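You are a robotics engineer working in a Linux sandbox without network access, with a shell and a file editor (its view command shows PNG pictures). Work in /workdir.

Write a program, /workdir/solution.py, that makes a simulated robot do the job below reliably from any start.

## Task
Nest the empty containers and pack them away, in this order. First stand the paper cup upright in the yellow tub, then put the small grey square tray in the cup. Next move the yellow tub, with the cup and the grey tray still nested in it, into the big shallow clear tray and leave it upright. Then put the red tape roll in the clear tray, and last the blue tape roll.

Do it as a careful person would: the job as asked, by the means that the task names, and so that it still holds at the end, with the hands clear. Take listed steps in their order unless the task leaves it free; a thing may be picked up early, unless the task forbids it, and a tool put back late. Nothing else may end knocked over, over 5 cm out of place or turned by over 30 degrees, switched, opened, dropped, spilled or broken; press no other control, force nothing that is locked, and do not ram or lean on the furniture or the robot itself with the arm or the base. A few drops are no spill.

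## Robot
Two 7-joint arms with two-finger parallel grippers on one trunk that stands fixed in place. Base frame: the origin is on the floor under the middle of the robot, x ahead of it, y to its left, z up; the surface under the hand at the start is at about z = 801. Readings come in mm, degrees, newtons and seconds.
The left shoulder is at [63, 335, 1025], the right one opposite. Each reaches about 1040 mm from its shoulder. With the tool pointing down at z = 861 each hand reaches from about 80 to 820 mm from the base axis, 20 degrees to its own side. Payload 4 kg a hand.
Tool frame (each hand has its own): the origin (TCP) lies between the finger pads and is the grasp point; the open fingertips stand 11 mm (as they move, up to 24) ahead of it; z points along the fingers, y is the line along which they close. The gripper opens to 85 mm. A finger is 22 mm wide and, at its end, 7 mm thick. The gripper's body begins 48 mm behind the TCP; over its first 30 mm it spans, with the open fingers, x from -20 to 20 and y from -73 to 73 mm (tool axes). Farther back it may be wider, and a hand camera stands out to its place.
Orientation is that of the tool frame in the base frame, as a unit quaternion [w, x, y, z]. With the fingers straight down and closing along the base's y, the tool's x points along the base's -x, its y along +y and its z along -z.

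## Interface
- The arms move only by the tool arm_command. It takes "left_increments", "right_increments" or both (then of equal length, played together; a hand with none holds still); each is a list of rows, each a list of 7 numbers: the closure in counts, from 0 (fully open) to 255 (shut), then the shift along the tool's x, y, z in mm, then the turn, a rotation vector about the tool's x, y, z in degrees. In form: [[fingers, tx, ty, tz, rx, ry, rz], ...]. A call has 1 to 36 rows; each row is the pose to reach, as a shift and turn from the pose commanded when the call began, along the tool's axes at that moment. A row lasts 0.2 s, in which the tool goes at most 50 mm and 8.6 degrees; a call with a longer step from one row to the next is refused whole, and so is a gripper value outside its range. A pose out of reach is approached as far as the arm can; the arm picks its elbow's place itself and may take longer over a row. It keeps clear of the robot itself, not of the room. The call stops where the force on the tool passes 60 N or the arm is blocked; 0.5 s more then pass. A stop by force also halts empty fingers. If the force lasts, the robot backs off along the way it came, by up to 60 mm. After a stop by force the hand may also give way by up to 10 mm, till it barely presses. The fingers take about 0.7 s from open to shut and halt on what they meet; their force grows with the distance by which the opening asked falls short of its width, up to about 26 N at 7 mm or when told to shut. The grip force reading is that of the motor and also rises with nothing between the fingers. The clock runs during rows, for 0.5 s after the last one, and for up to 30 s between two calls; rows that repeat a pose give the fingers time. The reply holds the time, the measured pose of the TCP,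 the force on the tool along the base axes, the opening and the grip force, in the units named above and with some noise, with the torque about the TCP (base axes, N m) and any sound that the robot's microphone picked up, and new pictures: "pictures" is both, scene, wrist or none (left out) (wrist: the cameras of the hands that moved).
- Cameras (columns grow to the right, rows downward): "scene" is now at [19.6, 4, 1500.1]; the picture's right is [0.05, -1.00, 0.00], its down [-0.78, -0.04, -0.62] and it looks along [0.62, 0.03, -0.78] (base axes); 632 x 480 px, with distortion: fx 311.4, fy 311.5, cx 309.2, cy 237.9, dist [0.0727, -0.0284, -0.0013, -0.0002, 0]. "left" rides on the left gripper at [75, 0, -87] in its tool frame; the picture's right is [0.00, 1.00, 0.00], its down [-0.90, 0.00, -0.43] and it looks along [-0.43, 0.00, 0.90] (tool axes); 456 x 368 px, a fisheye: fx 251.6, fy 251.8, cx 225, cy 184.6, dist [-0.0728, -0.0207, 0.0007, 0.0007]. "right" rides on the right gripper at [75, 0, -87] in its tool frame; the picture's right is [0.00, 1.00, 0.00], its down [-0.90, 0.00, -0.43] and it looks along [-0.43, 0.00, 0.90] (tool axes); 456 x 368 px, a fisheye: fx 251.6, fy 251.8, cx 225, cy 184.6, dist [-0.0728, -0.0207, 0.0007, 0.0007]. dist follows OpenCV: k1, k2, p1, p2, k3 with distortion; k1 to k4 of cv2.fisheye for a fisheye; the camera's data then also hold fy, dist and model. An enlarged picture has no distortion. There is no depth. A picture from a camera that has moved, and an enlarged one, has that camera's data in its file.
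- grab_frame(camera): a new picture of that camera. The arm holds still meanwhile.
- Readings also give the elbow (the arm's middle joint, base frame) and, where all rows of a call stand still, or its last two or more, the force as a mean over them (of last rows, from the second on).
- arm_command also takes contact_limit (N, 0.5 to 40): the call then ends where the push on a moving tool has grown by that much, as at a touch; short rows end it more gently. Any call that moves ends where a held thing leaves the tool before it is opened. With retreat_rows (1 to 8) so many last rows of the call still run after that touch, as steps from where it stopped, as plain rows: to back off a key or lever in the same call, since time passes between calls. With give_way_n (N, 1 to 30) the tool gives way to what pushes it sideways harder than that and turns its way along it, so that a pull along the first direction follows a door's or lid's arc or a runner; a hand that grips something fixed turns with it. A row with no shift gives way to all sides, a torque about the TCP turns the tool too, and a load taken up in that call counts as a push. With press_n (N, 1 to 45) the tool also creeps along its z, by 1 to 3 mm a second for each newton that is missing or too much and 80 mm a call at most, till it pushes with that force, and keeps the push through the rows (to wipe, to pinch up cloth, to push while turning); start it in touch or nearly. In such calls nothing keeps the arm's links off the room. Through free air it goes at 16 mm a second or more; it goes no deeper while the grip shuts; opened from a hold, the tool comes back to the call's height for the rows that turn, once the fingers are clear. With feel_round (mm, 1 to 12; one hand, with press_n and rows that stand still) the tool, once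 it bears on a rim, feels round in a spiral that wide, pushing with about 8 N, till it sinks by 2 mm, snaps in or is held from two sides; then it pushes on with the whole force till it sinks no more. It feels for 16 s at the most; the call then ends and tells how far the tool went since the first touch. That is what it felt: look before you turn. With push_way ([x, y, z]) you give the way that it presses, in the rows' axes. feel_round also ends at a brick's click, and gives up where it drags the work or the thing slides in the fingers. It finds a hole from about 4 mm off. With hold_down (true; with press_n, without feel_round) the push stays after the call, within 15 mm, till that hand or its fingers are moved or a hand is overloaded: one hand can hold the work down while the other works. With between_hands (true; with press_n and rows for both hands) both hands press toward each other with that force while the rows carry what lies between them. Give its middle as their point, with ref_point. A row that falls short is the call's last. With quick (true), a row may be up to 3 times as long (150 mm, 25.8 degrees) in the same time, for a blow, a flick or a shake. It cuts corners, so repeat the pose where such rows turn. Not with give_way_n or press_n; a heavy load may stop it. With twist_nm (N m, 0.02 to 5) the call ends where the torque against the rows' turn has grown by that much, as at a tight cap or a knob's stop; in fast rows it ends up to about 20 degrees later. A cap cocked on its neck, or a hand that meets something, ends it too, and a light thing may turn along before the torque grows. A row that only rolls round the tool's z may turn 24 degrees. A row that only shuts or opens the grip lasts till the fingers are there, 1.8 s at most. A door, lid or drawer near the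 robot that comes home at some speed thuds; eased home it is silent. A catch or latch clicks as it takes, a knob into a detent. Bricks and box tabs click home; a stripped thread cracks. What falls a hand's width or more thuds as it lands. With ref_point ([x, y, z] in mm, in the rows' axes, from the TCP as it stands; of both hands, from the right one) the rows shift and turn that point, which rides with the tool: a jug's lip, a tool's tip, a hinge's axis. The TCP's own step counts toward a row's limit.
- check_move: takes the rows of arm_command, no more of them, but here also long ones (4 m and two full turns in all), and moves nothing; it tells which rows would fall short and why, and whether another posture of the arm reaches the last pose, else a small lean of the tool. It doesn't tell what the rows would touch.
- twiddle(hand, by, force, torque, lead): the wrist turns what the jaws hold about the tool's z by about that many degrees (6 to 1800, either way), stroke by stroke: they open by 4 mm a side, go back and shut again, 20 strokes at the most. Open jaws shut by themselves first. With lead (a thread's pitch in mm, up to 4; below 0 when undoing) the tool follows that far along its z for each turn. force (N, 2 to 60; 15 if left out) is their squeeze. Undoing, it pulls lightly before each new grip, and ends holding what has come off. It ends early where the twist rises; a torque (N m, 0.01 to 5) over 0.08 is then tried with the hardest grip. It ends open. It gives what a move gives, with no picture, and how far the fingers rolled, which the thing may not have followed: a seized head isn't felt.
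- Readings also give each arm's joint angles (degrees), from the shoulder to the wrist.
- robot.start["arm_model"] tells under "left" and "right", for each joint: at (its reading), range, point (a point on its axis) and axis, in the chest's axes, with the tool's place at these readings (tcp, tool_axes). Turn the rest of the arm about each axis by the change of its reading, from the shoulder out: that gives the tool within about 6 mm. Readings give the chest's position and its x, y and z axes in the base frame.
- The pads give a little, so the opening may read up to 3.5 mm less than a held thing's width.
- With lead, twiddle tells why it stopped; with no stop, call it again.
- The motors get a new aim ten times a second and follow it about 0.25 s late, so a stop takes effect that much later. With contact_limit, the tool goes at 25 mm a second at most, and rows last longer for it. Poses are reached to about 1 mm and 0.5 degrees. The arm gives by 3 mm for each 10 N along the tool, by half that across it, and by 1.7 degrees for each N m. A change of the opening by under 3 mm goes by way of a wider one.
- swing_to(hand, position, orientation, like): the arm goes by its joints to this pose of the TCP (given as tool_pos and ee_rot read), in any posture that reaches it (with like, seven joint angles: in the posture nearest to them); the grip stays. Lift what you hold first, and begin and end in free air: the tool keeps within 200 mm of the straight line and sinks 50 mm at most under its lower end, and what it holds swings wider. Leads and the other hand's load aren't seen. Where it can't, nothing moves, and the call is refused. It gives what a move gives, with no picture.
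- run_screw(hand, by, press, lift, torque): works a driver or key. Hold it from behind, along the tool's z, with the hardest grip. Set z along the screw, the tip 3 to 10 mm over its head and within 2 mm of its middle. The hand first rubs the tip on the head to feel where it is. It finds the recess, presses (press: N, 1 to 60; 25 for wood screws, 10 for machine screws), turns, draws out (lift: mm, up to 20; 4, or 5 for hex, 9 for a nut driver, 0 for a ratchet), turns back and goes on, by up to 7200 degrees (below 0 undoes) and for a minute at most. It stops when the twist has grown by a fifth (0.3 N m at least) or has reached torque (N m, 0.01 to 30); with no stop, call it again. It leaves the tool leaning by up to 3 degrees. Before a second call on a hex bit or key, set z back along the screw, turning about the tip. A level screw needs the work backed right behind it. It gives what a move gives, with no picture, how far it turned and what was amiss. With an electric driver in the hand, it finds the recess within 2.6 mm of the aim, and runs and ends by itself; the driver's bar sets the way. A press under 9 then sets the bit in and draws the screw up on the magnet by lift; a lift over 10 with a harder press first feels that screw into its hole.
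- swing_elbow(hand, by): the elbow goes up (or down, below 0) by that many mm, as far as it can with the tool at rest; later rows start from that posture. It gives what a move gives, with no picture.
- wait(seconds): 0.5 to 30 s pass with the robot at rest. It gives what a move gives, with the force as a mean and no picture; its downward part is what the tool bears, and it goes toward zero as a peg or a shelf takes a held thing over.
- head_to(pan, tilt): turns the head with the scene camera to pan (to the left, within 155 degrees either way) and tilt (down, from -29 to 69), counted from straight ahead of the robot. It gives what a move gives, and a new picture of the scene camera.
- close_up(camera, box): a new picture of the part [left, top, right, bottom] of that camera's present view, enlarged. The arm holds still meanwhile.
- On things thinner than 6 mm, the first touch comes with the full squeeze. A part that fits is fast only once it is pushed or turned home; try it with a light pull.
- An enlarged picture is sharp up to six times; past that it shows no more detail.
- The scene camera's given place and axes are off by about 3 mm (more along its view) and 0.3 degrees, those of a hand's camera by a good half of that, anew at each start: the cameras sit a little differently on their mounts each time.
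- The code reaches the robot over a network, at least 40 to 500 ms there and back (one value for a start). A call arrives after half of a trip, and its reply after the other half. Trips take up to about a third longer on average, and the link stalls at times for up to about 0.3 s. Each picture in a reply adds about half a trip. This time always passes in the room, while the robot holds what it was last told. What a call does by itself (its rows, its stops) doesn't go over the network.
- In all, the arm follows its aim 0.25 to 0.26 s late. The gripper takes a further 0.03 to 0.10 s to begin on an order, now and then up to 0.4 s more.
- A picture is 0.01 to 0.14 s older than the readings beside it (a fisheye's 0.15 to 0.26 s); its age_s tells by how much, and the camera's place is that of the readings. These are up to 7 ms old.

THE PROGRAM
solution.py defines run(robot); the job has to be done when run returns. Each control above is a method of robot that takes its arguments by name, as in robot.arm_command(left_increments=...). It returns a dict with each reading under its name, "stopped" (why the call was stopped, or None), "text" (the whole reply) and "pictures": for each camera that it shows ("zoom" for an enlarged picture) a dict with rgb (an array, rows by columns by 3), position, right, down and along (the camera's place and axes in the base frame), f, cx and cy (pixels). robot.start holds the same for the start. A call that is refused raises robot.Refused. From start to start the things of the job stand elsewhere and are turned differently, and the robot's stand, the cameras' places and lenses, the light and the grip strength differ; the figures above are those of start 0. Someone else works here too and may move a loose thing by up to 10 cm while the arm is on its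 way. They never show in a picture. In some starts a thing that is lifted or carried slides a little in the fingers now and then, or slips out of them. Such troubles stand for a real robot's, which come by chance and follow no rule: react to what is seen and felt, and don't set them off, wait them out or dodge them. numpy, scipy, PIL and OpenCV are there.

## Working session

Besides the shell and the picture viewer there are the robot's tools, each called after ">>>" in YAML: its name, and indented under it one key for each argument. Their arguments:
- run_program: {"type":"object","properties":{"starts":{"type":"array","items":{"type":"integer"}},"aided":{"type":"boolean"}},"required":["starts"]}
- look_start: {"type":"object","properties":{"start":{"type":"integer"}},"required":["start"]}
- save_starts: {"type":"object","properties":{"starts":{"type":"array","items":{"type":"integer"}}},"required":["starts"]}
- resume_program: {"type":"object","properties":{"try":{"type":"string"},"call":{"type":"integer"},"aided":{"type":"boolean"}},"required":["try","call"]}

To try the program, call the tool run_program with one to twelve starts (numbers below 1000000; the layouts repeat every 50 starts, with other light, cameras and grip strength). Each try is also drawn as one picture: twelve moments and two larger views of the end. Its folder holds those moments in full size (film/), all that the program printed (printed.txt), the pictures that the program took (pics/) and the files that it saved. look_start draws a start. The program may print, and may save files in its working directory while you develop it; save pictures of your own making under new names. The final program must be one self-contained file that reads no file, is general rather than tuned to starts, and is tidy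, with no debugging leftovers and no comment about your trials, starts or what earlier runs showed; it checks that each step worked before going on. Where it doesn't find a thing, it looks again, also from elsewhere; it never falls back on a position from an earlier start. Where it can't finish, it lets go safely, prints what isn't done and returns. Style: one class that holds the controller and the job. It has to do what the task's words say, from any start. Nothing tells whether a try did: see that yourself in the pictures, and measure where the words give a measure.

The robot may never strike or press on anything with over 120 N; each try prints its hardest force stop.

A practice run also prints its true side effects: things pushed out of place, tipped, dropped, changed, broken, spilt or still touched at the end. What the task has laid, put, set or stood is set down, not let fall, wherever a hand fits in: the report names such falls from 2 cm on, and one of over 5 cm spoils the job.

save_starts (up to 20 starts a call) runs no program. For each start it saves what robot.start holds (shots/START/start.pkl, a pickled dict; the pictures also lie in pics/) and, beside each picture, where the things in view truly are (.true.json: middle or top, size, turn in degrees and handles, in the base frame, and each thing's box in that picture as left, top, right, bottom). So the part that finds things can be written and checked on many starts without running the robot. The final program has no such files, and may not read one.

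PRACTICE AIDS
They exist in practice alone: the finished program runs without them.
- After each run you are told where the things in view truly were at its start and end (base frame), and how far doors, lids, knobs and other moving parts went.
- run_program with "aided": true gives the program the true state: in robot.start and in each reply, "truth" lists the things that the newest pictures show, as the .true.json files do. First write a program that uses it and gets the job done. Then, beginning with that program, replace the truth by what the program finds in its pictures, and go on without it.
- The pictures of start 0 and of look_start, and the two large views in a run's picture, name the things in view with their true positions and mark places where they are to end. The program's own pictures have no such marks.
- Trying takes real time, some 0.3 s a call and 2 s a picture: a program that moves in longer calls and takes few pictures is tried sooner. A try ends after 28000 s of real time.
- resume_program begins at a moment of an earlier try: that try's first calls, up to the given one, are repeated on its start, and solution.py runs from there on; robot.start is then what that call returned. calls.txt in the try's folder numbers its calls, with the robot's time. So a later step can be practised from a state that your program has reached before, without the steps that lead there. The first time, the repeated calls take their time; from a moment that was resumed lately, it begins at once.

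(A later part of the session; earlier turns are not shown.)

>>> run_program:
  starts: [113,114,115,116,117,118,119,106]
  aided: true

```text
start 113: the program ran to its end; ended at 370 s after 218 calls; force stops 0; side effects: none; picture: runs/012_start113/film.png
truly, at the start (base frame, mm): paper cup middle [396.0, -263.0, 858.0], turned -38.0 degrees; count tub top [411.0, 32.0, 805.0], turned 179.0 degrees; bracket tray middle [566.0, 114.0, 809.0], turned 109.0 degrees; yellow parts tub middle [411.0, 32.0, 829.0], turned 179.0 degrees; tub tray top [973.0, -93.0, 805.0], turned 56.0 degrees; tape roll middle [707.0, 304.0, 825.0], turned 74.0 degrees; clear top tray middle [973.0, -93.0, 832.0], turned 56.0 degrees; masking tape middle [596.0, -306.0, 814.0], turned -89.0 degrees
truly, at the end (base frame, mm): paper cup middle [1029.0, -12.0, 866.0], turned 7.0 degrees; count tub top [1010.0, -2.0, 809.0], turned 147.0 degrees; bracket tray middle [1028.0, -12.0, 873.0], turned -26.0 degrees; yellow parts tub middle [1010.0, -2.0, 833.0], turned 147.0 degrees; tub tray top [973.0, -93.0, 805.0], turned 56.0 degrees; tape roll middle [914.0, -67.0, 829.0], turned 41.0 degrees; clear top tray middle [973.0, -93.0, 832.0], turned 56.0 degrees; masking tape middle [957.0, -211.0, 818.0], turned -72.0 degrees
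cup>tub:r8 grey>cup:l12 tub>None:l15 tub>tray:l58 red>tray:r47 blue>tray:r40 | corner [ 339.1 -381. ] room 43 j5 50.2

start 114: the program ran to its end; ended at 267 s after 178 calls; force stops 0; side effects: none; picture: runs/012_start114/film.png
truly, at the start (base frame, mm): paper cup middle [402.0, -37.0, 858.0], turned -91.0 degrees; count tub top [415.0, 162.0, 805.0], turned -90.0 degrees; bracket tray middle [433.0, 354.0, 809.0], turned -29.0 degrees; yellow parts tub middle [415.0, 162.0, 829.0], turned -90.0 degrees; tub tray top [801.0, -193.0, 805.0], turned 8.0 degrees; tape roll middle [797.0, 276.0, 825.0], turned 49.0 degrees; clear top tray middle [801.0, -193.0, 832.0], turned 8.0 degrees; masking tape middle [483.0, -289.0, 814.0], turned -66.0 degrees
truly, at the end (base frame, mm): paper cup middle [887.0, -224.0, 866.0], turned -143.0 degrees; count tub top [869.0, -224.0, 809.0], turned -171.0 degrees; bracket tray middle [886.0, -224.0, 870.0], turned -143.0 degrees; yellow parts tub middle [869.0, -224.0, 833.0], turned -171.0 degrees; tape roll middle [759.0, -145.0, 829.0], turned 20.0 degrees; clear top tray middle [801.0, -193.0, 832.0], turned 8.0 degrees; masking tape middle [702.0, -261.0, 818.0], turned -71.0 degrees
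cup>tub:l17 grey>cup:l12 tub>tray:r22 red>tray:l40 blue>tray:r15 | corner [ 295.7 -379. ] room 93 j5 26.7

start 115: the program ran to its end; ended at 364 s after 246 calls; force stops 0; side effects: none; picture: runs/012_start115/film.png
truly, at the start (base frame, mm): paper cup middle [407.0, -158.0, 858.0], turned -10.0 degrees; count tub top [392.0, 45.0, 805.0], turned 85.0 degrees; bracket tray middle [444.0, 338.0, 809.0], turned 79.0 degrees; yellow parts tub middle [392.0, 45.0, 829.0], turned 85.0 degrees; tub tray top [880.0, -134.0, 805.0], turned -156.0 degrees; tape roll middle [755.0, 301.0, 825.0], turned 5.0 degrees; clear top tray middle [880.0, -134.0, 832.0], turned -156.0 degrees; masking tape middle [401.0, -326.0, 814.0], turned -130.0 degrees; long spacer block middle [514.0, -486.0, 825.0], turned -90.0 degrees
truly, at the end (base frame, mm): paper cup middle [954.0, -156.0, 866.0], turned -55.0 degrees; count tub top [933.0, -154.0, 809.0], turned 24.0 degrees; bracket tray middle [954.0, -156.0, 873.0], turned 34.0 degrees; yellow parts tub middle [933.0, -154.0, 833.0], turned 24.0 degrees; tape roll middle [810.0, -96.0, 829.0], turned -20.0 degrees; clear top tray middle [880.0, -134.0, 832.0], turned -156.0 degrees; masking tape middle [805.0, -226.0, 818.0], turned -81.0 degrees; short stop block middle [635.0, 688.0, 980.0], turned -110.0 degrees
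Looking again: the blue tape roll slipped out of the fingers.
Looking again: the blue tape roll slipped out of the fingers.
Looking again: the blue tape roll slipped out of the fingers.
cup>tub:r17 grey>cup:l12 tub>tray:r29 red>tray:l40 blue>tray:r15 blue>tray:r15 blue>tray:r15 blue>tray:r15 | corner [ 297.8 -423. ] room 62 j5 53.0

start 116: the program ran to its end; ended at 276 s after 190 calls; force stops 0; side effects: none; picture: runs/012_start116/film.png
truly, at the start (base frame, mm): paper cup middle [571.0, -169.0, 858.0], turned 19.0 degrees; count tub top [498.0, 36.0, 805.0], turned 71.0 degrees; bracket tray middle [464.0, 212.0, 809.0], turned 119.0 degrees; yellow parts tub middle [498.0, 36.0, 829.0], turned 71.0 degrees; tub tray top [811.0, -203.0, 805.0], turned -91.0 degrees; tape roll middle [636.0, 328.0, 825.0], turned -166.0 degrees; clear top tray middle [811.0, -203.0, 832.0], turned -91.0 degrees; masking tape middle [418.0, -193.0, 814.0], turned 70.0 degrees
truly, at the end (base frame, mm): paper cup middle [817.0, -303.0, 866.0], turned -42.0 degrees; count tub top [796.0, -299.0, 809.0], turned -1.0 degrees; bracket tray middle [817.0, -303.0, 871.0], turned 111.0 degrees; yellow parts tub middle [796.0, -299.0, 833.0], turned -1.0 degrees; tub tray top [811.0, -203.0, 805.0], turned -91.0 degrees; tape roll middle [865.0, -97.0, 829.0], turned 155.0 degrees; clear top tray middle [811.0, -203.0, 832.0], turned -91.0 degrees; masking tape middle [771.0, -166.0, 818.0], turned 79.0 degrees
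Looking again: the paper cup is not where it was.
cup>tub:r17 cup>tub:r17 grey>cup:l12 tub>tray:r15 red>tray:r40 blue>tray:r15 | corner [ 328.2 -415. ] room 129 j5 28.4

start 117: the program ran to its end; ended at 309 s after 175 calls; force stops 0; side effects: none; picture: runs/012_start117/film.png
truly, at the start (base frame, mm): paper cup middle [484.0, -373.0, 858.0], turned -127.0 degrees; count tub top [527.0, 16.0, 805.0], turned 177.0 degrees; bracket tray middle [475.0, 137.0, 809.0], turned 139.0 degrees; yellow parts tub middle [527.0, 16.0, 829.0], turned 177.0 degrees; tub tray top [902.0, -89.0, 805.0], turned -103.0 degrees; tape roll middle [855.0, 199.0, 825.0], turned -74.0 degrees; clear top tray middle [902.0, -89.0, 832.0], turned -103.0 degrees; masking tape middle [419.0, -173.0, 814.0], turned 23.0 degrees
truly, at the end (base frame, mm): paper cup middle [870.0, -179.0, 866.0], turned -88.0 degrees; count tub top [852.0, -176.0, 809.0], turned 167.0 degrees; bracket tray middle [869.0, -179.0, 871.0], turned 93.0 degrees; yellow parts tub middle [852.0, -176.0, 833.0], turned 167.0 degrees; tub tray top [902.0, -89.0, 805.0], turned -103.0 degrees; tape roll middle [960.0, -63.0, 829.0], turned -88.0 degrees; clear top tray middle [902.0, -89.0, 832.0], turned -103.0 degrees; masking tape middle [876.0, 27.0, 818.0], turned 79.0 degrees
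cup>tub:r17 grey>cup:l12 tub>tray:r22 red>tray:r54 blue>tray:l40 | corner [ 339.1 -415. ] room 85 j5 36.5

start 118: the program ran to its end; ended at 367 s after 175 calls; force stops 0; side effects: none; picture: runs/012_start118/film.png
truly, at the start (base frame, mm): paper cup middle [446.0, 30.0, 858.0], turned -3.0 degrees; count tub top [564.0, 119.0, 805.0], turned -90.0 degrees; bracket tray middle [581.0, 384.0, 809.0], turned -97.0 degrees; yellow parts tub middle [564.0, 119.0, 829.0], turned -90.0 degrees; tub tray top [902.0, -64.0, 805.0], turned 45.0 degrees; tape roll middle [882.0, 345.0, 825.0], turned -26.0 degrees; clear top tray middle [902.0, -64.0, 832.0], turned 45.0 degrees; masking tape middle [407.0, -173.0, 814.0], turned -41.0 degrees
truly, at the end (base frame, mm): paper cup middle [892.0, -164.0, 866.0], turned -53.0 degrees; count tub top [873.0, -169.0, 809.0], turned -135.0 degrees; bracket tray middle [892.0, -164.0, 873.0], turned -118.0 degrees; yellow parts tub middle [873.0, -169.0, 833.0], turned -135.0 degrees; tub tray top [902.0, -64.0, 805.0], turned 45.0 degrees; tape roll middle [789.0, -101.0, 829.0], turned -62.0 degrees; clear top tray middle [902.0, -64.0, 832.0], turned 45.0 degrees; masking tape middle [890.0, -18.0, 818.0], turned -11.0 degrees
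cup>tub:r17 grey>cup:l12 tub>tray:r22 red>tray:l40 blue>tray:l40 | corner [ 341.3 -415. ] room 113 j5 27.7

start 119: the program ran to its end; ended at 341 s after 187 calls; force stops 0; side effects: none; picture: runs/012_start119/film.png
truly, at the start (base frame, mm): paper cup middle [644.0, -365.0, 858.0], turned -59.0 degrees; count tub top [507.0, -25.0, 805.0], turned -35.0 degrees; bracket tray middle [480.0, 122.0, 809.0], turned 85.0 degrees; yellow parts tub middle [507.0, -25.0, 829.0], turned -35.0 degrees; tub tray top [915.0, -77.0, 805.0], turned -160.0 degrees; tape roll middle [698.0, 208.0, 825.0], turned 134.0 degrees; clear top tray middle [915.0, -77.0, 832.0], turned -160.0 degrees; masking tape middle [475.0, -385.0, 814.0], turned -21.0 degrees
truly, at the end (base frame, mm): paper cup middle [980.0, -106.0, 866.0], turned -63.0 degrees; count tub top [973.0, -87.0, 809.0], turned -70.0 degrees; bracket tray middle [980.0, -106.0, 872.0], turned -35.0 degrees; yellow parts tub middle [973.0, -87.0, 833.0], turned -70.0 degrees; tub tray top [915.0, -77.0, 805.0], turned -160.0 degrees; tape roll middle [850.0, -33.0, 829.0], turned 114.0 degrees; clear top tray middle [915.0, -77.0, 832.0], turned -160.0 degrees; masking tape middle [832.0, -166.0, 818.0], turned 37.0 degrees
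Looking again: it found no way there; nothing moved.
Looking again: it found no way there; nothing moved.
Looking again: it found no way there; nothing moved.
Looking again: it found no way there; nothing moved.
Looking again: it found no way there; nothing moved.
cup>tub:r17 grey>cup:l12 tub>tray:r43 red>tray:r40 blue>tray:r30 | corner [ 378.2 -471. ] room 60 j5 161.8

start 106: the program ran to its end; ended at 331 s after 195 calls; force stops 0; side effects: none; picture: runs/012_start106/film.png
truly, at the start (base frame, mm): paper cup middle [517.0, -145.0, 858.0], turned 68.0 degrees; count tub top [541.0, 7.0, 805.0], turned -117.0 degrees; bracket tray middle [509.0, 258.0, 809.0], turned -2.0 degrees; yellow parts tub middle [541.0, 7.0, 829.0], turned -117.0 degrees; tub tray top [978.0, -164.0, 805.0], turned 45.0 degrees; tape roll middle [741.0, 423.0, 825.0], turned 123.0 degrees; clear top tray middle [978.0, -164.0, 832.0], turned 45.0 degrees; masking tape middle [602.0, -336.0, 814.0], turned -146.0 degrees
truly, at the end (base frame, mm): paper cup middle [1019.0, -106.0, 866.0], turned 46.0 degrees; count tub top [995.0, -108.0, 809.0], turned -151.0 degrees; bracket tray middle [1018.0, -106.0, 870.0], turned -108.0 degrees; yellow parts tub middle [995.0, -108.0, 833.0], turned -151.0 degrees; tub tray top [978.0, -164.0, 805.0], turned 45.0 degrees; tape roll middle [1007.0, -225.0, 829.0], turned 55.0 degrees; clear top tray middle [978.0, -164.0, 832.0], turned 45.0 degrees; masking tape middle [889.0, -226.0, 818.0], turned -153.0 degrees
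Looking again: the red tape roll is not where it was.
cup>tub:r17 grey>cup:l12 tub>tray:r43 red>None:l15 red>tray:r54 blue>tray:r30 | corner [ 371.6 -423. ] room 14 j5 55.5
```

```bash
cd /workdir; python3 tmp/scan.py 012
```

```text
== 012_start106
 see#67 left grey q0.89 ok [560.1 22.5 859.8] ERR [ 0.1 0.5 -8.2] yaw 0.6 tilt 1/13
 #86 arm_com right n12 cl3 [476.7 -10.1 860.2] w18.0 F[0.0, 0.4, 0.5] q[-17 51 -60 124 -48 -17 98] stray 233 room 14 t144.1 
 #87 arm_com right n2 cl [476.8 -10.2 860.1] w2.8 F[0.2, 0.4, -0.6] q[-17 51 -60 124 -48 -17 98] stray 233 room 14 t145.7 
!! Looking again: the red tape roll is not where it was.
costs 27/7 131/56 146/57 42 146/73 108/86
== 012_start113
 see#4 head tray q0.85 ok [986.6 -97.3 832. ] ERR [13.6 -4.3 0. ] yaw 2.2 tilt 0/0
 see#38 head tray q0.87 ok [986. -93.4 832. ] ERR [13. -0.4 0. ] yaw 1.9 tilt 0/0
 see#71 left grey q0.96 ok [433.8 35.4 862.6] ERR [ 2.8 2.4 -7.4] yaw -0.6 tilt 13/13
 see#180 head cup q0.89 ok [1041.9 -13.8 865. ] ERR [12.9 -1.8 -1. ] yaw 0.0 tilt 0/0
costs 33/14 136/51 110/10 168/40/30 100/52 142/64
== 012_start114
costs 28/9 136/54 72/14 62/23 91/49
== 012_start115
 load#26 cup q0.88 before [401. 63. 935.2] ERR [-3. -1. 1.2] yaw 0.0 tilt 1/3 after [397.7 63.8 934.8] ERR [-6.3 -0.2 0.8] yaw 0.0 tilt 5/3
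 see#65 left grey q0.94 ok [401. 61.6 858.3] ERR [ -3. -1.4 -10.7] yaw -0.3 tilt 1/14
 #155 arm_com right n10 cl [ 564.6 -237.7 871.8] w0.0 F[-0.4, 0.5, 0.0] q[ 4 31 -13 103 23 35 -39] stray 39 room 119 t242.4 stopped in row 8 (right hand): the held thing left the tool; the c
!! Looking again: the blue tape roll slipped out of the fingers.
 #179 arm_com right n10 cl [ 653.7 -214.6 928.3] w0.0 F[-0.9, -0.8, -0.6] q[ -6 38 -26 80 15 50 7] stray 70 room 62 t274.6 stopped in row 10 (right hand): the held thing left the tool; the c
!! Looking again: the blue tape roll slipped out of the fingers.
!! Looking again: the blue tape roll slipped out of the fingers.
costs 28/17 132/54 100/28 78/36 105/98/97/97/61
== 012_start116
 see#5 head tray q0.79 ok [ 796.8 -201.5 832. ] ERR [-14.2 1.5 0. ] yaw 0.6 tilt 0/0
 see#9 head red q0.96 ok [623. 326.7 825. ] ERR [-13. -1.3 0. ] yaw 0.0 tilt 0/0
!! Looking again: the paper cup is not where it was.
 see#22 head tray q0.88 ok [ 797. -201.5 832. ] ERR [-14. 1.5 0. ] yaw 0.6 tilt 0/0
 see#25 head red q0.99 ok [623. 326.7 825. ] ERR [-13. -1.3 0. ] yaw 0.0 tilt 0/0
 see#84 left grey q0.86 ok [508.1 54. 859.5] ERR [ 0.1 -1. -8.5] yaw -0.5 tilt 11/14
costs 27/27/10 135/53 63/12 60/13 92/50
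== 012_start117
 see#69 left grey q0.96 ok [546.6 15.7 858.8] ERR [ 1.6 -0.3 -10.2] yaw 1.6 tilt 10/13
costs 31/8 134/53 87/23 102/27 114/59
== 012_start118
 see#5 head tub q0.62 ok [566.6 119.8 828.5] ERR [ 2.6 0.8 -0.5] yaw 0.6 tilt 0/0
costs 27/14 131/54 95/36 71/32 124/77
== 012_start119
 see#69 left grey q0.83 ok [526.2 -33.5 861.4] ERR [ 3.2 2.5 -7.6] yaw -0.2 tilt 12/11
 load#97 tub q0.96 before [971.5 -93. 914.8] ERR [1.5 1. 8.8] yaw -0.7 tilt 0/7 after [969.4 -93.5 904.7] ERR [-0.6 0.5 -1.3] yaw -0.6 tilt 7/7
!! Looking again: it found no way there; nothing moved.
!! Looking again: it found no way there; nothing moved.
!! Looking again: it found no way there; nothing moved.
!! Looking again: it found no way there; nothing moved.
!! Looking again: it found no way there; nothing moved.
costs 27/7 132/53 128/21 69/33 112/50
```

```bash
cd /workdir && ls && wc -l src/* && cat build.sh && cat src/a_head.py
```

```text
__pycache__
build.sh
clean.py
dev_tail.py
lib.py
mont.py
pics
runs
shots
solution.py
src
start0
tmp
  229 src/a_head.py
  182 src/b_vision.py
  176 src/b_when.py
  230 src/c_plan.py
   96 src/d_motion.py
  123 src/e_job.py
 1036 total
#!/bin/sh
cd /workdir; cat src/*.py > clean.py
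if [ "$1" = dev ]; then (cat clean.py; printf 'FAULT_TABLE='; cat tmp/faults.json dev_tail.py) > solution.py; else cp clean.py solution.py; fi
python3 -m py_compile solution.py && wc -l solution.py
"""Nest the cup and the grey tray in the tub, then pack the tub and two tape rolls in the clear tray.

Lengths are in mm and angles in degrees. A pose is a 4 x 4 matrix in the base frame; a thing's
origin is the middle of its underside, with x along its longer side. Every thing is carried by a
pinch on its wall, and found by laying its outline on the edges in a picture.
"""
from collections import namedtuple

import cv2
import numpy as np
from numpy.linalg import inv, norm
from scipy.interpolate import interp1d
from scipy.ndimage import gaussian_filter1d
from scipy.spatial.transform import Rotation, Slerp

STEPS = {"cup": "tub", "grey": "cup", "tub": "tray", "red": "tray", "blue": "tray"}
# What to move, and into what (None is the bench), when a thing has no clear way to its place.
REMEDIES = {"cup": ("tub", None), "grey": ("tub", None), "tub": ("cup", "tub"),
            "red": ("tub", "tray"), "blue": ("red", "tray")}
PATIENCE = 12  # troubles after which the job is given up
LABELS = {"tray": "clear tray", "tub": "yellow tub", "cup": "paper cup",
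          "red": "red tape roll", "blue": "blue tape roll", "grey": "grey tray"}

# Every thing is a tube with rounded corners: half length, half width, corner radius, height,
# wall thickness, how much narrower it is at the foot, and the height of its floor.
Shape = namedtuple("Shape", "a b corner height wall taper floor")
SHAPES = {
    "tray": Shape(190, 135, 29, 62, 10, 12, 4),
    "tub": Shape(65, 50, 10, 55, 3, 0.5, 4),
    "cup": Shape(45, 45, 45, 112, 3.3, 14.7, 8),
    "red": Shape(45, 45, 45, 48, 14, 0, 0),
    "blue": Shape(56, 56, 56, 25, 18, 0, 0),
    "grey": Shape(24, 24, 2, 16, 5.5, 0.5, 3),
}
# Radius and height of the ring where a thing's colour ends: at the cup's sleeve, at a roll's core.
MARKS = {"cup": (41.5, 89), "red": (33, 48), "blue": (42, 25)}
WEDGED = 53  # height over the cup's foot at which the grey tray's underside comes to rest

# How a wall is pinched: depth of the fingertips under the rim, the opening on the way in, while
# holding and on the way out, and the leans of the hand from the thing's axis that hold well.
Pinch = namedtuple("Pinch", "bite opening holding release leans")
PINCHES = {
    "cup": Pinch(24, 36, 5, 20, (0, 15, 30, 45)),
    "grey": Pinch(10, 25, 6, 10, (0, 12, 30, 45)),
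    "tub": Pinch(21, 18, 3, 16, (15, 22, 29, 36, 43, 50, 58)),
    "red": Pinch(23, 42, 18, 31, (0, 15, 30, 40, 47, 54)),
    "blue": Pinch(18, 45, 20, 32, (0, 15, 30, 40, 47, 54)),
}
Move = namedtuple("Move", "cost hand grip pick place")
Sighting = namedtuple("Sighting", "score pose visible")
SURE, LIKELY = 0.8, 0.55  # scores of a sighting

TABLE = 801.0
# Boxes round the bench's fixtures: x from, x to, y from, y to and height, measured from where
# the bench's front edge meets the metal strip along its right side.
FIXTURES = [
    (50, 152, -145, -45, 1200),     # post
    (0, 200, -210, 4, 70),          # foot of the post
    (190, 1100, -240, -45, 55),     # rail
    (250, 455, 925, 1140, 165),     # near riser block
    (150, 600, 1000, 1500, 700),    # chair back on it
    (620, 905, 590, 980, 200),      # far riser block
    (640, 950, 620, 1200, 800),     # wooden frame on it
]
FREE_TOP = np.array([920.0, 1080.0])

SHOULDERS = {"left": np.array([60.0, 330, 1025]), "right": np.array([60.0, -330, 1025])}
UPPER_ARM, FOREARM, HAND = 421.0, 314.0, 309.5
# Where the hands wait outside the head's view of the bench, and the joint angles for it.
PARKS = {"left": ([330, 450, 1190], [-24, -2, 0, 80, 0, 100, 24]),
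         "right": ([240, -300, 1200], [9, -16, 0, 90, 0, 105, -9])}
# Places over the bench from which a hand looks for what the head does not see: x, y and its lean.
LOOKOUTS = [(520, 20, 25), (800, 20, 45), (760, 300, 35), (520, 300, 25), (520, -250, 25), (800, -200, 45)]
UP = np.array([0.0, 0, 1])
FORBIDDEN = 1000.0  # cost of what cannot be done
RELAY = 100.0       # cost of first moving a thing to another spot on the bench

# Edges of an open finger's pad in tool axes: start, end and the way to the darker side.
PAD_EDGES = np.array([
    [(11, 43.8, -20), (11, 43.8, 4), (0, -1, 0)],
    [(11, 49.4, -20), (11, 49.4, -4), (0, 1, 0)],
    [(-11, 42.6, -20), (-11, 42.6, 4), (1, 0, 0)],
    [(-7, 42.6, 11), (7, 42.6, 11), (0, 0, -1)],
])


class Packer:
    """The controller and the job. A step that goes amiss raises RuntimeError and is tried anew."""

    def __init__(self, robot):
        self.robot = robot
        self.readings = robot.start
        self.mounts = {}               # place of each hand's camera in tool axes
        self.head_error = np.zeros(3)  # how far the head's sightings lie from those of the hands
        self.corner = None             # origin of FIXTURES and FREE_TOP
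        self.poses = {}                # where the things are
        self.handled = set()           # things that a hand has been at, which may thus have fallen over
        self.dropped = set()           # things that slipped out and have not been set down since
        self.hand = None               # the hand at work, if one is away from its park
        self.opening = 85              # the opening asked of it
        self.load = {}                 # poses in its tool axes of what it holds, the pinched thing first

    # ------------------------------------------------------------------ geometry

    @staticmethod
    def frame(x=0.0, y=0.0, z=0.0, yaw=0.0, pitch=0.0, roll=0.0):
        """A pose, or an array of poses if the arguments are arrays."""
        x, y, z, yaw, pitch, roll = np.broadcast_arrays(x, y, z, yaw, pitch, roll)
        angles = np.stack([yaw, pitch, roll], -1).reshape(-1, 3)
        pose = np.zeros(x.shape + (4, 4))
        turn = Rotation.from_euler("ZYX", angles, degrees=True).as_matrix()
        pose[..., :3, :3] = turn.reshape(x.shape + (3, 3))
        pose[..., :, 3] = np.stack([x, y, z, np.ones(x.shape)], -1)
        return pose

    @staticmethod
    def combinations(*values):
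        return [grid.ravel() for grid in np.meshgrid(*values)]

    @staticmethod
    def apply(pose, points):
        """Points given in a pose's axes (or in those of many poses), in the base frame."""
        return points @ np.swapaxes(pose[..., :3, :3], -1, -2) + pose[..., None, :3, 3]

    @staticmethod
    def unit(vectors):
        return vectors / (norm(vectors, axis=-1, keepdims=True) + 1e-9)

    @staticmethod
    def difference(pose, others):
        """How far other poses lie from a pose, seen from above, and by what angle they are turned."""
        cosine = ((pose * others)[..., :3, :3].sum((-1, -2)) - 1) / 2
        return norm((others - pose)[..., :2, 3], axis=-1), np.degrees(np.arccos(np.clip(cosine, -1, 1)))

    @staticmethod
    def rings(shape, count=48):
        """Points round a shape's rim and round its foot."""
        angle = (np.arange(count) + 0.5) * 2 * np.pi / count
        out = np.stack([np.cos(angle), np.sin(angle)], 1)
        core = np.sign(out) * (shape.a - shape.corner, shape.b - shape.corner)
        rim = np.c_[core + shape.corner * out, np.full(count, shape.height)]
        foot = np.c_[core + (shape.corner - shape.taper) * out, np.zeros(count)]
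        return np.vstack([rim, foot])

    @staticmethod
    def beyond_side(shape, local):
        """How far points in a shape's own axes lie outside its rim, seen from above (negative inside)."""
        u = np.abs(local[..., 0]) - (shape.a - shape.corner)
        v = np.abs(local[..., 1]) - (shape.b - shape.corner)
        return np.hypot(np.maximum(u, 0), np.maximum(v, 0)) + np.minimum(np.maximum(u, v), 0) - shape.corner

    def distance(self, shape, pose, points):
        """Signed distance of points from a shape; the room under an overhanging rim counts as solid."""
        local = (points - pose[:3, 3]) @ pose[:3, :3]
        side, z = self.beyond_side(shape, local), local[..., 2]
        inward = -side - shape.wall - shape.taper * np.clip(1 - z / shape.height, 0, 1)
        across = np.maximum(side, np.minimum(inward, z - shape.floor))
        above = np.maximum(z - shape.height, -z)
        return np.hypot(np.maximum(across, 0), np.maximum(above, 0)) + np.minimum(np.maximum(across, above), 0)

    def over(self, container, pose):
        """Whether a pose lies within the rim of an upright container, seen from above."""
        return (container in self.poses and self.upright(self.poses[container])
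                and self.beyond_side(SHAPES[container], (inv(self.poses[container]) @ pose)[:3, 3]) < -10)

    @staticmethod
    def upright(pose):
        return pose[2, 2] > 0.95

    def nested_in(self, container):
        """The things that are in a container as the job wants it, and those that are in them."""
        inner = [name for name in self.poses if STEPS.get(name) == container and self.over(container, self.poses[name])]
        return inner + [innermost for name in inner for innermost in self.nested_in(name)]

    # ------------------------------------------------------------------ the robot's body

    def tool(self, hand):
        """The measured pose of a hand."""
        pose = self.frame(*self.readings[hand + "_tool_pos"])
        pose[:3, :3] = Rotation.from_quat(np.roll(self.readings[hand + "_ee_rot"], -1)).as_matrix()
        return pose

    def width(self, hand):
        return self.readings[hand + "_gripper_width"]

    @staticmethod
    def hand_balls(opening):
        """Balls (x, y, z, radius in tool axes) that fill the gripper and the wrist at an opening."""
        y = opening / 2
        tip = np.sqrt(57 ** 2 - (y - 5.5) ** 2) - 32.5
        quarter = np.vstack([
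            np.linspace((7.5, y + 3.5, tip - 3.5, 3.7), (7.5, y + 3.5, tip - 34, 3.7), 4),
            np.linspace((7, y + 26.5, tip - 49, 7), (7, 57.5 + y / 5, -64.5, 7), 4),
            np.linspace((7, y + 8, tip - 44, 6.5), (14, 13, -76, 9), 4),
            [(5, 42, -82, 14)]])
        half = np.vstack([
            quarter, quarter * (-1, 1, 1, 1),
            np.linspace((0, y + 6.5, tip - 13, 7.5), (0, y + 6.5, tip - 35, 7.5), 3),
            [(60, 27, -152, 22), (-45, 8, -96, 17), (-45, 8, -109, 17)]])
        middle = [(0, 0, -122, 41), (0, 0, -165, 42), (0, 0, -210, 42), (0, 0, -260, 47),
                  (81, 0, -99, 22), (52, 0, -115, 20)]
        return np.vstack([half, half * (1, -1, 1, 1), middle])

    def joints(self, hand, tools):
        """Places of the elbow, kept as high as it goes, and of the wrist for tool poses."""
        wrist = tools[..., :3, 3] - HAND * tools[..., :3, 2]
        span = norm(wrist - SHOULDERS[hand], axis=-1, keepdims=True)
        out = (wrist - SHOULDERS[hand]) / span
        along = (UPPER_ARM ** 2 - FOREARM ** 2 + span ** 2) / (2 * span)
        rise = np.sqrt(np.maximum(UPPER_ARM ** 2 - along ** 2, 0))
        return SHOULDERS[hand] + along * out + rise * self.unit(UP - out * out[..., 2:]), wrist

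    def body(self, hand, tools, opening, load):
        """Centres and radii of balls that fill an arm and what it carries, for tool poses.

        A hand that points aside may swing the elbow the other way, so both places are filled.
        """
        carried = []
        for name, pose in load.items():
            rings = self.rings(SHAPES[name], 12)
            points = np.vstack([rings, (rings + np.roll(rings, 1, axis=0))[::3] / 2])
            carried.append(np.c_[self.apply(pose, points), np.ones(len(points))])
        balls = np.vstack([self.hand_balls(opening), *carried])
        elbow, wrist = self.joints(hand, tools)
        left = self.unit(np.cross(UP, wrist - SHOULDERS[hand]))
        swung = elbow - FOREARM * left * (left * tools[..., :3, 2]).sum(-1, keepdims=True)
        arm = np.stack([wrist, (wrist + elbow) / 2, elbow, (wrist + swung) / 2, swung,
                        0.8 * swung + 0.2 * SHOULDERS[hand], 0.6 * swung + 0.4 * SHOULDERS[hand]], -2)
        return np.concatenate([self.apply(tools, balls[:, :3]), arm], -2), np.r_[balls[:, 3], np.full(7, 58.0)]
```

```bash
cd /workdir && cat src/b_vision.py src/b_when.py
```

```text
    # ------------------------------------------------------------------ vision

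    @staticmethod
    def project(picture, points):
        """Pixel coordinates of base frame points; far off the picture for those out of view."""
        axes = np.array([picture["right"], picture["down"], picture["along"]])
        x, y, z = np.moveaxis((points - picture["position"]) @ axes.T, -1, 0)
        k = picture.get("dist", np.zeros(5))
        radius = np.hypot(x, y) + 1e-9
        angle = np.arctan2(radius, z)
        if picture.get("model") == "fisheye":
            gain = angle * np.polyval([*k[::-1], 1], angle ** 2) / radius
            x, y = x * gain, y * gain
        else:
            x, y = x / np.maximum(z, 1), y / np.maximum(z, 1)
            r2 = x * x + y * y
            gain = np.polyval([k[4], k[1], k[0], 1], r2)
            x, y = (x * gain + 2 * k[2] * x * y + k[3] * (r2 + 2 * x * x),
                    y * gain + 2 * k[3] * x * y + k[2] * (r2 + 2 * y * y))
        pixels = np.stack([picture["cx"] + picture["f"] * x,
                           picture["cy"] + picture.get("fy", picture["f"]) * y], -1)
        return np.where(angle[..., None] < np.radians(60), pixels, -1e4)

    def colours(self, picture, points):
        """The colours that a picture shows at a 2D array of points, and which of them are in view."""
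        pixels = self.project(picture, points).astype(np.float32)
        image = picture["rgb"].astype(np.float32)
        in_view = ((pixels > 1) & (pixels < np.array(image.shape[1::-1]) - 2)).all(-1)
        return cv2.remap(image, pixels, None, cv2.INTER_LINEAR, borderMode=cv2.BORDER_REPLICATE), in_view

    @staticmethod
    def likeness(name, rgb):
        """A measure of colour that is higher on the named thing than round it, and the scale for it."""
        red, green, blue = np.moveaxis(rgb, -1, 0)
        level = np.maximum(np.maximum(red, green), blue) + 20
        if name == "tub":
            return np.maximum(np.minimum(red, 2.5 * green - red) - blue - 0.15 * level, 0), level
        if name == "red":
            return np.maximum(red - green - np.abs(green - blue) - 0.05 * level, 0), level
        if name == "blue":
            return np.maximum(blue - red - 0.12 * level, 0), level
        if name == "grey":
            return np.maximum(blue - np.maximum(np.ptp(rgb, axis=-1) - 0.2 * level, 0), 0), level
        return blue, blue + 20

    def silhouette(self, shape, pose, eye, count):
        """Points along a shape's silhouette as seen from eye, and the direction along it at each."""
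        corners = self.apply(pose, self.rings(shape))
        rays = self.unit(corners - eye)
        ahead = self.unit(rays.mean(0))
        side = self.unit(np.cross(ahead, rays[0]))
        flat = rays @ np.array([side, np.cross(ahead, side)]).T / np.maximum(rays @ ahead, 0.02)[:, None]
        hull = cv2.convexHull(flat.astype(np.float32), returnPoints=False)[:, 0]
        hull = np.append(hull, hull[0])
        length = np.append(0, np.cumsum(norm(np.diff(rays[hull], axis=0), axis=1)))
        at = np.interp((np.arange(count) + 0.5) / count, length / length[-1], np.arange(len(hull)))
        edge = at.astype(int)
        along = corners[hull[edge + 1]] - corners[hull[edge]]
        return corners[hull[edge]] + (at - edge)[:, None] * along, along

    def mark(self, name, pose, eye, count):
        """Points along the part of a thing's ring that faces eye, and the direction along it at each."""
        (radius, height), axis = MARKS[name], pose[:3, 2]
        out = (pose @ self.frame(yaw=np.arange(count) * 360 / count))[:, :3, 0]
        points = pose[:3, 3] + radius * out + height * axis
        if name != "cup" and axis @ (eye - points[0]) < 0:  # a roll shows its other face
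            points, axis = points - height * axis, -axis
        facing = (self.unit(eye - points) * (out if name == "cup" else axis)).sum(1) > 0.3
        return points[facing], np.cross(out[facing], axis if name == "cup" else -axis)

    def outline(self, name, pose, eye, count):
        """Points where a thing's colour ends as seen from eye, and the outward direction at each."""
        if name == "pads":
            start, end, darker = np.concatenate([PAD_EDGES, PAD_EDGES * (1, -1, 1)]).transpose(1, 0, 2)
            points = self.apply(pose, np.linspace(start, end, count // len(start)))
            outward = self.unit(np.cross((end - start) @ pose[:3, :3].T, points - eye))
            outward *= np.sign((outward * (darker @ pose[:3, :3].T)).sum(-1, keepdims=True))
            return points.reshape(-1, 3), outward.reshape(-1, 3)
        lines = [self.silhouette(SHAPES[name], pose, eye, count)]
        if name in MARKS:
            lines.append(self.mark(name, pose, eye, count // 2))
        points, along = map(np.concatenate, zip(*lines))
        return points, self.unit(np.cross(along, points - eye))

    def top_view(self, picture, low, high, step):
        """The picture laid out on the table's plane (rows along x, columns along y), and its valid part."""
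        x, y = np.mgrid[low[0]:high[0]:step, low[1]:high[1]:step]
        rgb, in_view = self.colours(picture, np.stack([x, y, np.full(x.shape, TABLE)], -1))
        return rgb, cv2.erode(in_view.astype(np.uint8), np.ones((5, 5))) > 0

    def search(self, name, picture, low, high, rests):
        """The likeliest poses of a thing: the resting poses given, shifted over a part of the table."""
        step = 4.0 if name == "tray" else 2.5
        eye = picture["position"]
        origin = np.array(low) - 250.0
        rgb, valid = self.top_view(picture, origin, np.array(high) + 350.0, step)
        image, level = (cv2.GaussianBlur(part, (0, 0), 1.0) for part in self.likeness(name, rgb))
        slope_x, slope_y = np.gradient(-image) / level
        strength = np.minimum(np.hypot(slope_x, slope_y) / 0.06, 1) * valid
        way = np.arctan2(slope_y, slope_x)
        edges = np.array([cv2.dilate(strength * np.maximum(np.cos(way - k * np.pi / 12), 0) ** 6, None)
                          for k in range(24)])
        shifts = np.arange(-120, 120, 2 * step)
        found = []
        for middle in np.mgrid[low[0]:high[0]:240, low[1]:high[1]:240].reshape(2, -1).T + 120:
            for rest in self.frame(*middle) @ rests:
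                points, outward = self.outline(name, rest, eye, 40)
                scale = ((eye[2] - TABLE) / np.maximum(eye[2] - points[:, 2], 20))[:, None, None]
                cells = (eye[:2] + scale * (points[:, None, :2] + shifts[:, None] - eye[:2]) - origin) / step
                cells = np.clip(np.rint(cells).astype(int), 0, np.array(image.shape) - 1)
                bins = np.rint(np.arctan2(outward[:, 1], outward[:, 0]) * 12 / np.pi).astype(int) % 24
                rows = (bins[:, None] * image.shape[0] + cells[..., 0]) * image.shape[1]
                score = edges.take(rows[:, :, None] + cells[:, None, :, 1]).mean(0)
                score *= np.outer(middle[0] + shifts < high[0], middle[1] + shifts < high[1])
                i, j = np.unravel_index(score.argmax(), score.shape)
                found.append((score[i, j], self.frame(shifts[i], shifts[j]) @ rest))
        return [pose for _, pose in sorted(found, key=lambda entry: -entry[0])[:6]]

    def hidden(self, name, eye, points):
        """Which points of a thing's outline the arms or the other things hide from eye."""
        covered = np.zeros(len(points), bool)
        if name == "pads":
            return covered
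        rays, lengths = self.unit(eye - points)[:, None], norm(eye - points, axis=1)[:, None]
        for hand in SHOULDERS:
            centres, radii = self.body(hand, self.tool(hand), self.width(hand), {})
            along = ((centres - points[:, None]) * rays).sum(-1)
            miss = norm(points[:, None] + along[..., None] * rays - centres, axis=-1)
            covered |= ((miss < radii + 4) & (along > 0) & (along < lengths - radii - 20)).any(1)
        sight = points[:, None] + np.minimum(np.arange(5, 200, 3), lengths)[..., None] * rays
        for shape, pose in self.things([name]):
            covered |= (self.distance(shape, pose, sight) < 1.5).any(1)
        return covered

    def edges(self, name, pose, picture, span):
        """Points of a thing's outline and, for each: the outward direction, how far out the nearest
        fitting edge in the picture lies, the weight of that edge, and whether the point can be seen.
        """
        eye = picture["position"]
        points, outward = self.outline(name, pose, eye, 90)
        blur = max(np.median(norm(points - eye, axis=1)) / picture["f"], span / 10, 0.5)
        offsets = np.arange(-span - 3 * blur, span + 3 * blur, blur / 2)
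        rgb, in_view = self.colours(picture, points[:, None] + offsets[:, None] * outward[:, None])
        value, level = self.likeness(name, rgb)
        fall = -6 * gaussian_filter1d(value, 2, axis=1, order=1, mode="nearest")
        if name == "grey" and self.over("cup", pose):
            fall = np.abs(fall)  # it is lighter than the bench, but darker than most of the cup
        before, here, after = fall[:, :-2], fall[:, 1:-1], fall[:, 2:]
        contrast = here / level[:, 1:-1]
        merit = np.tanh(contrast / 0.25) * np.exp(-(offsets[1:-1] / span) ** 2) * (here > before) * (here >= after)
        pick = np.arange(len(points)), merit.argmax(1)
        before, here, after = before[pick], here[pick], after[pick]
        part = np.clip((after - before) / np.maximum(4 * here - 2 * before - 2 * after, 1e-6), -1, 1)
        seen = in_view.all(1) & ~self.hidden(name, eye, points)
        weight = np.clip(contrast[pick] / 0.08 - 0.5, 0, 1) * seen * (merit[pick] > 0)
        return points, outward, offsets[1:-1][pick[1]] + part * blur / 2, weight, seen

    def fit(self, name, pose, picture, leeway, pivot=None, span=10.0, riders=()):
        """Move a pose until the outlines of the thing and of its riders lie on the picture's edges.

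        leeway holds how far it may shift along and turn about the axes of pivot. The score is the
        share of the visible outline that lies on an edge, and less if little is visible.
        """
        pivot = self.frame(*pose[:3, 3]) if pivot is None else pivot
        leeway = np.r_[leeway[:3], np.radians(leeway[3:])]
        start, moved = inv(pivot) @ pose, np.zeros(6)
        parts = {name: np.eye(4), **{rider: inv(self.poses[name]) @ self.poses[rider] for rider in riders}}
        slack = norm(pose[:3, 3] - picture["position"]) / picture["f"] + {"tray": 3.0, "pads": 0.5}.get(name, 1.5)
        for reach in np.geomspace(span, 2 * slack, 5):
            found = [self.edges(part, pose @ place, picture, reach) for part, place in parts.items()]
            points, outward, offset, weight, seen = map(np.concatenate, zip(*found))
            effect = np.c_[outward @ pivot[:3, :3], np.cross(points - pivot[:3, 3], outward) @ pivot[:3, :3]] * leeway
            change = np.zeros(6)
            for tolerance in np.geomspace(reach, reach / 2.5, 5):
                trust = weight * np.exp(-((offset - effect @ change) / tolerance) ** 2) / (4 * slack ** 2)
                change = np.linalg.solve(effect.T * trust @ effect + np.eye(6), effect.T * trust @ offset - moved)
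            moved += change
            motion = self.frame(*(moved * leeway)[:3])
            motion[:3, :3] = Rotation.from_rotvec((moved * leeway)[3:]).as_matrix()
            pose = pivot @ motion @ start
        agree = weight * np.exp(-((offset - effect @ change) / slack) ** 4)
        return Sighting(agree.sum() / max(seen.sum(), len(seen) / 3), pose, seen.mean())

    # ------------------------------------------------------------------ finding the things

    def calibrate(self):
        """Find where each hand's camera sits, from the open finger pads in its first picture."""
        for hand in SHOULDERS:
            picture = self.robot.start["pictures"][hand]
            score, pads, _ = self.fit("pads", self.tool(hand), picture, (5, 5, 5, 0, 0, 0), span=6)
            self.mounts[hand] = self.apply(inv(pads if score > SURE else self.tool(hand)), picture["position"])

    def hand_picture(self):
        """A picture from the working hand, once it is at rest."""
        self.note(self.robot.wait(seconds=0.5))
        picture = self.robot.grab_frame(camera=self.hand)["pictures"][self.hand]
        return dict(picture, position=self.apply(self.tool(self.hand), self.mounts[self.hand])[0])

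    def head_picture(self, pan=0):
        picture = self.robot.head_to(pan=pan, tilt=50)["pictures"]["scene"]
        return dict(picture, position=picture["position"] - self.head_error)

    def head_close_up(self, box):
        picture = self.robot.close_up(camera="scene", box=box)["pictures"]["zoom"]
        return dict(picture, position=picture["position"] - self.head_error)

    def find_bench(self, picture):
        """Find the dark bench's front edge, by its lower lip, and the bright strip along its right side."""
        eye = picture["position"]
        ahead = np.median(self.top_view(picture, (110, -300), (520, 500), 2.0)[0].mean(2), axis=1)
        lip = 110 + 2 * gaussian_filter1d(np.log(ahead + 8), 3, order=1).argmin()
        front = eye[0] + (lip - eye[0]) * (1 + 60 / (eye[2] - TABLE))
        aside = np.percentile(self.top_view(picture, (front + 200, -700), (front + 1000, 0), 2.0)[0].mean(2), 30, axis=0)
        self.corner = np.array([front, 3 - 2 * np.argmax(aside[::-1] > 1.35 * np.median(aside[-140:]))])

    def rests(self, name, fallen):
        """Orientations in which a thing stands, or in which it leans or lies after a fall."""
        if fallen:
            sides = (0, 90) if name == "tub" else 0
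            yaw, tilt, side = self.combinations(np.arange(0, 360, 20), (30, 55, 85), sides)
            return self.frame(yaw=yaw, pitch=tilt) @ self.frame(yaw=side)
        turn, step = {"tray": (180, 4), "tub": (180, 10), "grey": (90, 10)}.get(name, (1, 1))
        return self.frame(yaw=np.arange(0, turn, step))

    def grounded(self, name, poses, level=TABLE):
        """Poses shifted up or down till the thing's lowest point lies at a level."""
        return self.frame(z=level - self.apply(poses, self.rings(SHAPES[name]))[..., 2].min(-1)) @ poses

    def refine(self, name, pose, picture):
        """Fit a thing that rests on the bench, or on the floors of the containers round it.

        A sighting away from where the thing was counts for less, above all if much of it is hidden.
        """
        for span in (14, 6):
            tilt = 0 if self.upright(pose) else 12
            if not tilt:
                pose = self.frame(*pose[:3, 3], np.degrees(np.arctan2(pose[1, 0], pose[0, 0])))
            level = TABLE + sum(SHAPES[other].floor for other in ("tray", "tub")
                                if SHAPES[other].b > SHAPES[name].b and self.over(other, pose))
            score, pose, visible = self.fit(name, self.grounded(name, pose, level), picture,
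                                            (20, 20, 0, tilt, tilt, 15), span=span)
        shift = self.difference(self.poses[name], pose)[0] if name in self.poses else 40
        doubt = 0.4 * np.clip(shift / 20 - 1, 0, 1) * (1 - visible) + 0.1 * min(shift / 300, 1) + 0.1 * bool(tilt)
        on_bench = (np.abs(pose[:2, 3] - self.corner - FREE_TOP / 2) < FREE_TOP / 2).all()
        return Sighting(score * (1 - doubt) * on_bench, pose, visible)

    def sightings(self, name, picture, low, high):
        """Where a thing may be, the likeliest first: where it was, or else in a part of the bench."""
        found = [self.refine(name, self.poses[name], picture)] if name in self.poses else []
        for fallen in (False, True) if name in self.handled else (False,):
            if all(sighting.score < SURE for sighting in found):
                guesses = self.search(name, picture, low, high, self.grounded(name, self.rests(name, fallen)))
                found += [self.refine(name, pose, picture) for pose in guesses]
        return sorted(found, key=lambda sighting: -sighting.score)

    def magnified(self, name, pose, picture):
        """Fit a thing in an enlarged part of the head's picture."""
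        pixels = self.project(picture, self.apply(pose, self.rings(SHAPES[name])))
        size = np.array(picture["rgb"].shape[1::-1])
        half = size * np.clip(0.65 * (np.ptp(pixels, axis=0) / size).max(), 0.09, 0.5)
        middle = np.clip((pixels.min(0) + pixels.max(0)) / 2, half, size - half)
        return self.refine(name, pose, self.head_close_up(np.r_[middle - half, middle + half].astype(int).tolist()))

    def locate(self, name, picture):
        """Find a thing on the bench with the head's camera; tells whether it was found."""
        checked = []
        for score, pose, _ in self.sightings(name, picture, self.corner, self.corner + FREE_TOP):
            if score > 0.3 and len(checked) < 4 and all(self.difference(pose, seen.pose)[0] > 10 for seen in checked):
                checked.append(self.magnified(name, pose, picture))
                if checked[-1].score > SURE:
                    break
        return bool(checked) and self.accept(name, self.best(checked))

    @staticmethod
    def best(sightings):
        return max(sightings, key=lambda sighting: sighting.score)

    def accept(self, name, sighting, least=LIKELY):
        """Take over a sighting if it is good enough. The grey tray goes along with the cup that it is in."""
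        if sighting.score < least:
            return False
        if name == "cup" and self.nested_in("cup"):
            self.poses["grey"] = sighting.pose @ inv(self.poses["cup"]) @ self.poses["grey"]
        self.poses[name] = sighting.pose
        return True

    def survey(self):
        """Find the things with the hands parked; seek from elsewhere those that the next step lacks."""
        missing = list(SHAPES)
        for pan in (0, 20, -20):
            if missing:
                picture = self.head_picture(pan)
                if self.corner is None:
                    self.find_bench(picture)
                missing = [name for name in missing
                           if name not in self.nested_in("cup") and not self.locate(name, picture)]
        for name in missing:
            self.poses.pop(name, None)
        for name, container in STEPS.items():
            for needed in (container, name):
                if needed not in self.poses and not self.seek(needed):
                    raise RuntimeError(f"the {LABELS[needed]} is not found")
            if name in self.open_steps():
                break

    def seek(self, name):
        """Look for a thing with the hands' cameras, from one place after another; tells whether it was found."""
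        found = []
        if name == "grey" and name in self.handled:
            x, y = self.poses["cup"][:2, 3]
            self.go_to_lookout(x - 30, y, 25 if x < 780 else 50)
            found.append(self.peer_into_cup())
        for lookout in LOOKOUTS:
            if all(sighting.score < SURE for sighting in found):
                self.go_to_lookout(*lookout)
                found += self.sightings(name, self.hand_picture(), self.corner, self.corner + FREE_TOP)
        return self.accept(name, self.best(found))

    def go_to_lookout(self, x, y, lean):
        hand = "left" if y > 0 else "right"
        heading = np.degrees(np.arctan2(y - SHOULDERS[hand][1], x - SHOULDERS[hand][0]))
        self.travel(hand, self.frame(min(x, 880), y, TABLE + 230, heading, -lean, 180), 85)

    def look(self, wanted=None):
        """Correct the poses of the things near the hand by its camera; tells whether the wanted one is seen."""
        picture, seen = self.hand_picture(), {None}
        if self.load:
            self.check_load(picture)
        for name in [name for name in self.poses if name not in self.load and name not in self.nested_in("cup")]:
            middle = self.poses[name][:2, 3]
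            if name == wanted or norm(middle - self.tool(self.hand)[:2, 3]) < 150 + SHAPES[name].b:
                if name == "tray":  # too large to be searched for from so near
                    sighting = self.refine(name, self.poses[name], picture)
                else:
                    sighting = self.sightings(name, picture, middle - 120, middle + 120)[0]
                if self.accept(name, sighting, LIKELY if name == wanted else 0.7):
                    seen.add(name)
        return wanted in seen

    def check_load(self, picture):
        """Measure how the held thing sits in the fingers, since it may slide down or turn in them."""
        name, tips = next(iter(self.load)), self.tool(self.hand) @ self.frame(z=14)
        if name == "grey":
            return  # too small to tell, and the cup's wall guides it
        pivot = self.frame(*tips[:3, 3], np.degrees(np.arctan2(-tips[0, 1], tips[1, 1])))
        riders = self.load.keys() & {"cup"} - {name}
        score, pose, _ = self.fit(name, self.poses[name], picture, (2, 1, 18, 4, 8, 2), pivot, 14, riders)
        if score > LIKELY:
            self.load = self.as_load(name, inv(pose) @ self.tool(self.hand))
            self.note(self.readings)

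    def peer_into_cup(self):
        """The best sighting of the grey tray in the cup, by the working hand from above it."""
        picture = self.hand_picture()
        guesses = [*self.poses["cup"] @ self.frame(z=WEDGED, yaw=np.arange(0, 90, 15))]
        if "grey" in self.poses:
            guesses.append(self.poses.pop("grey"))
        return self.best(self.fit("grey", guess, picture, (4, 4, 8, 12, 12, 15)) for guess in guesses)
```

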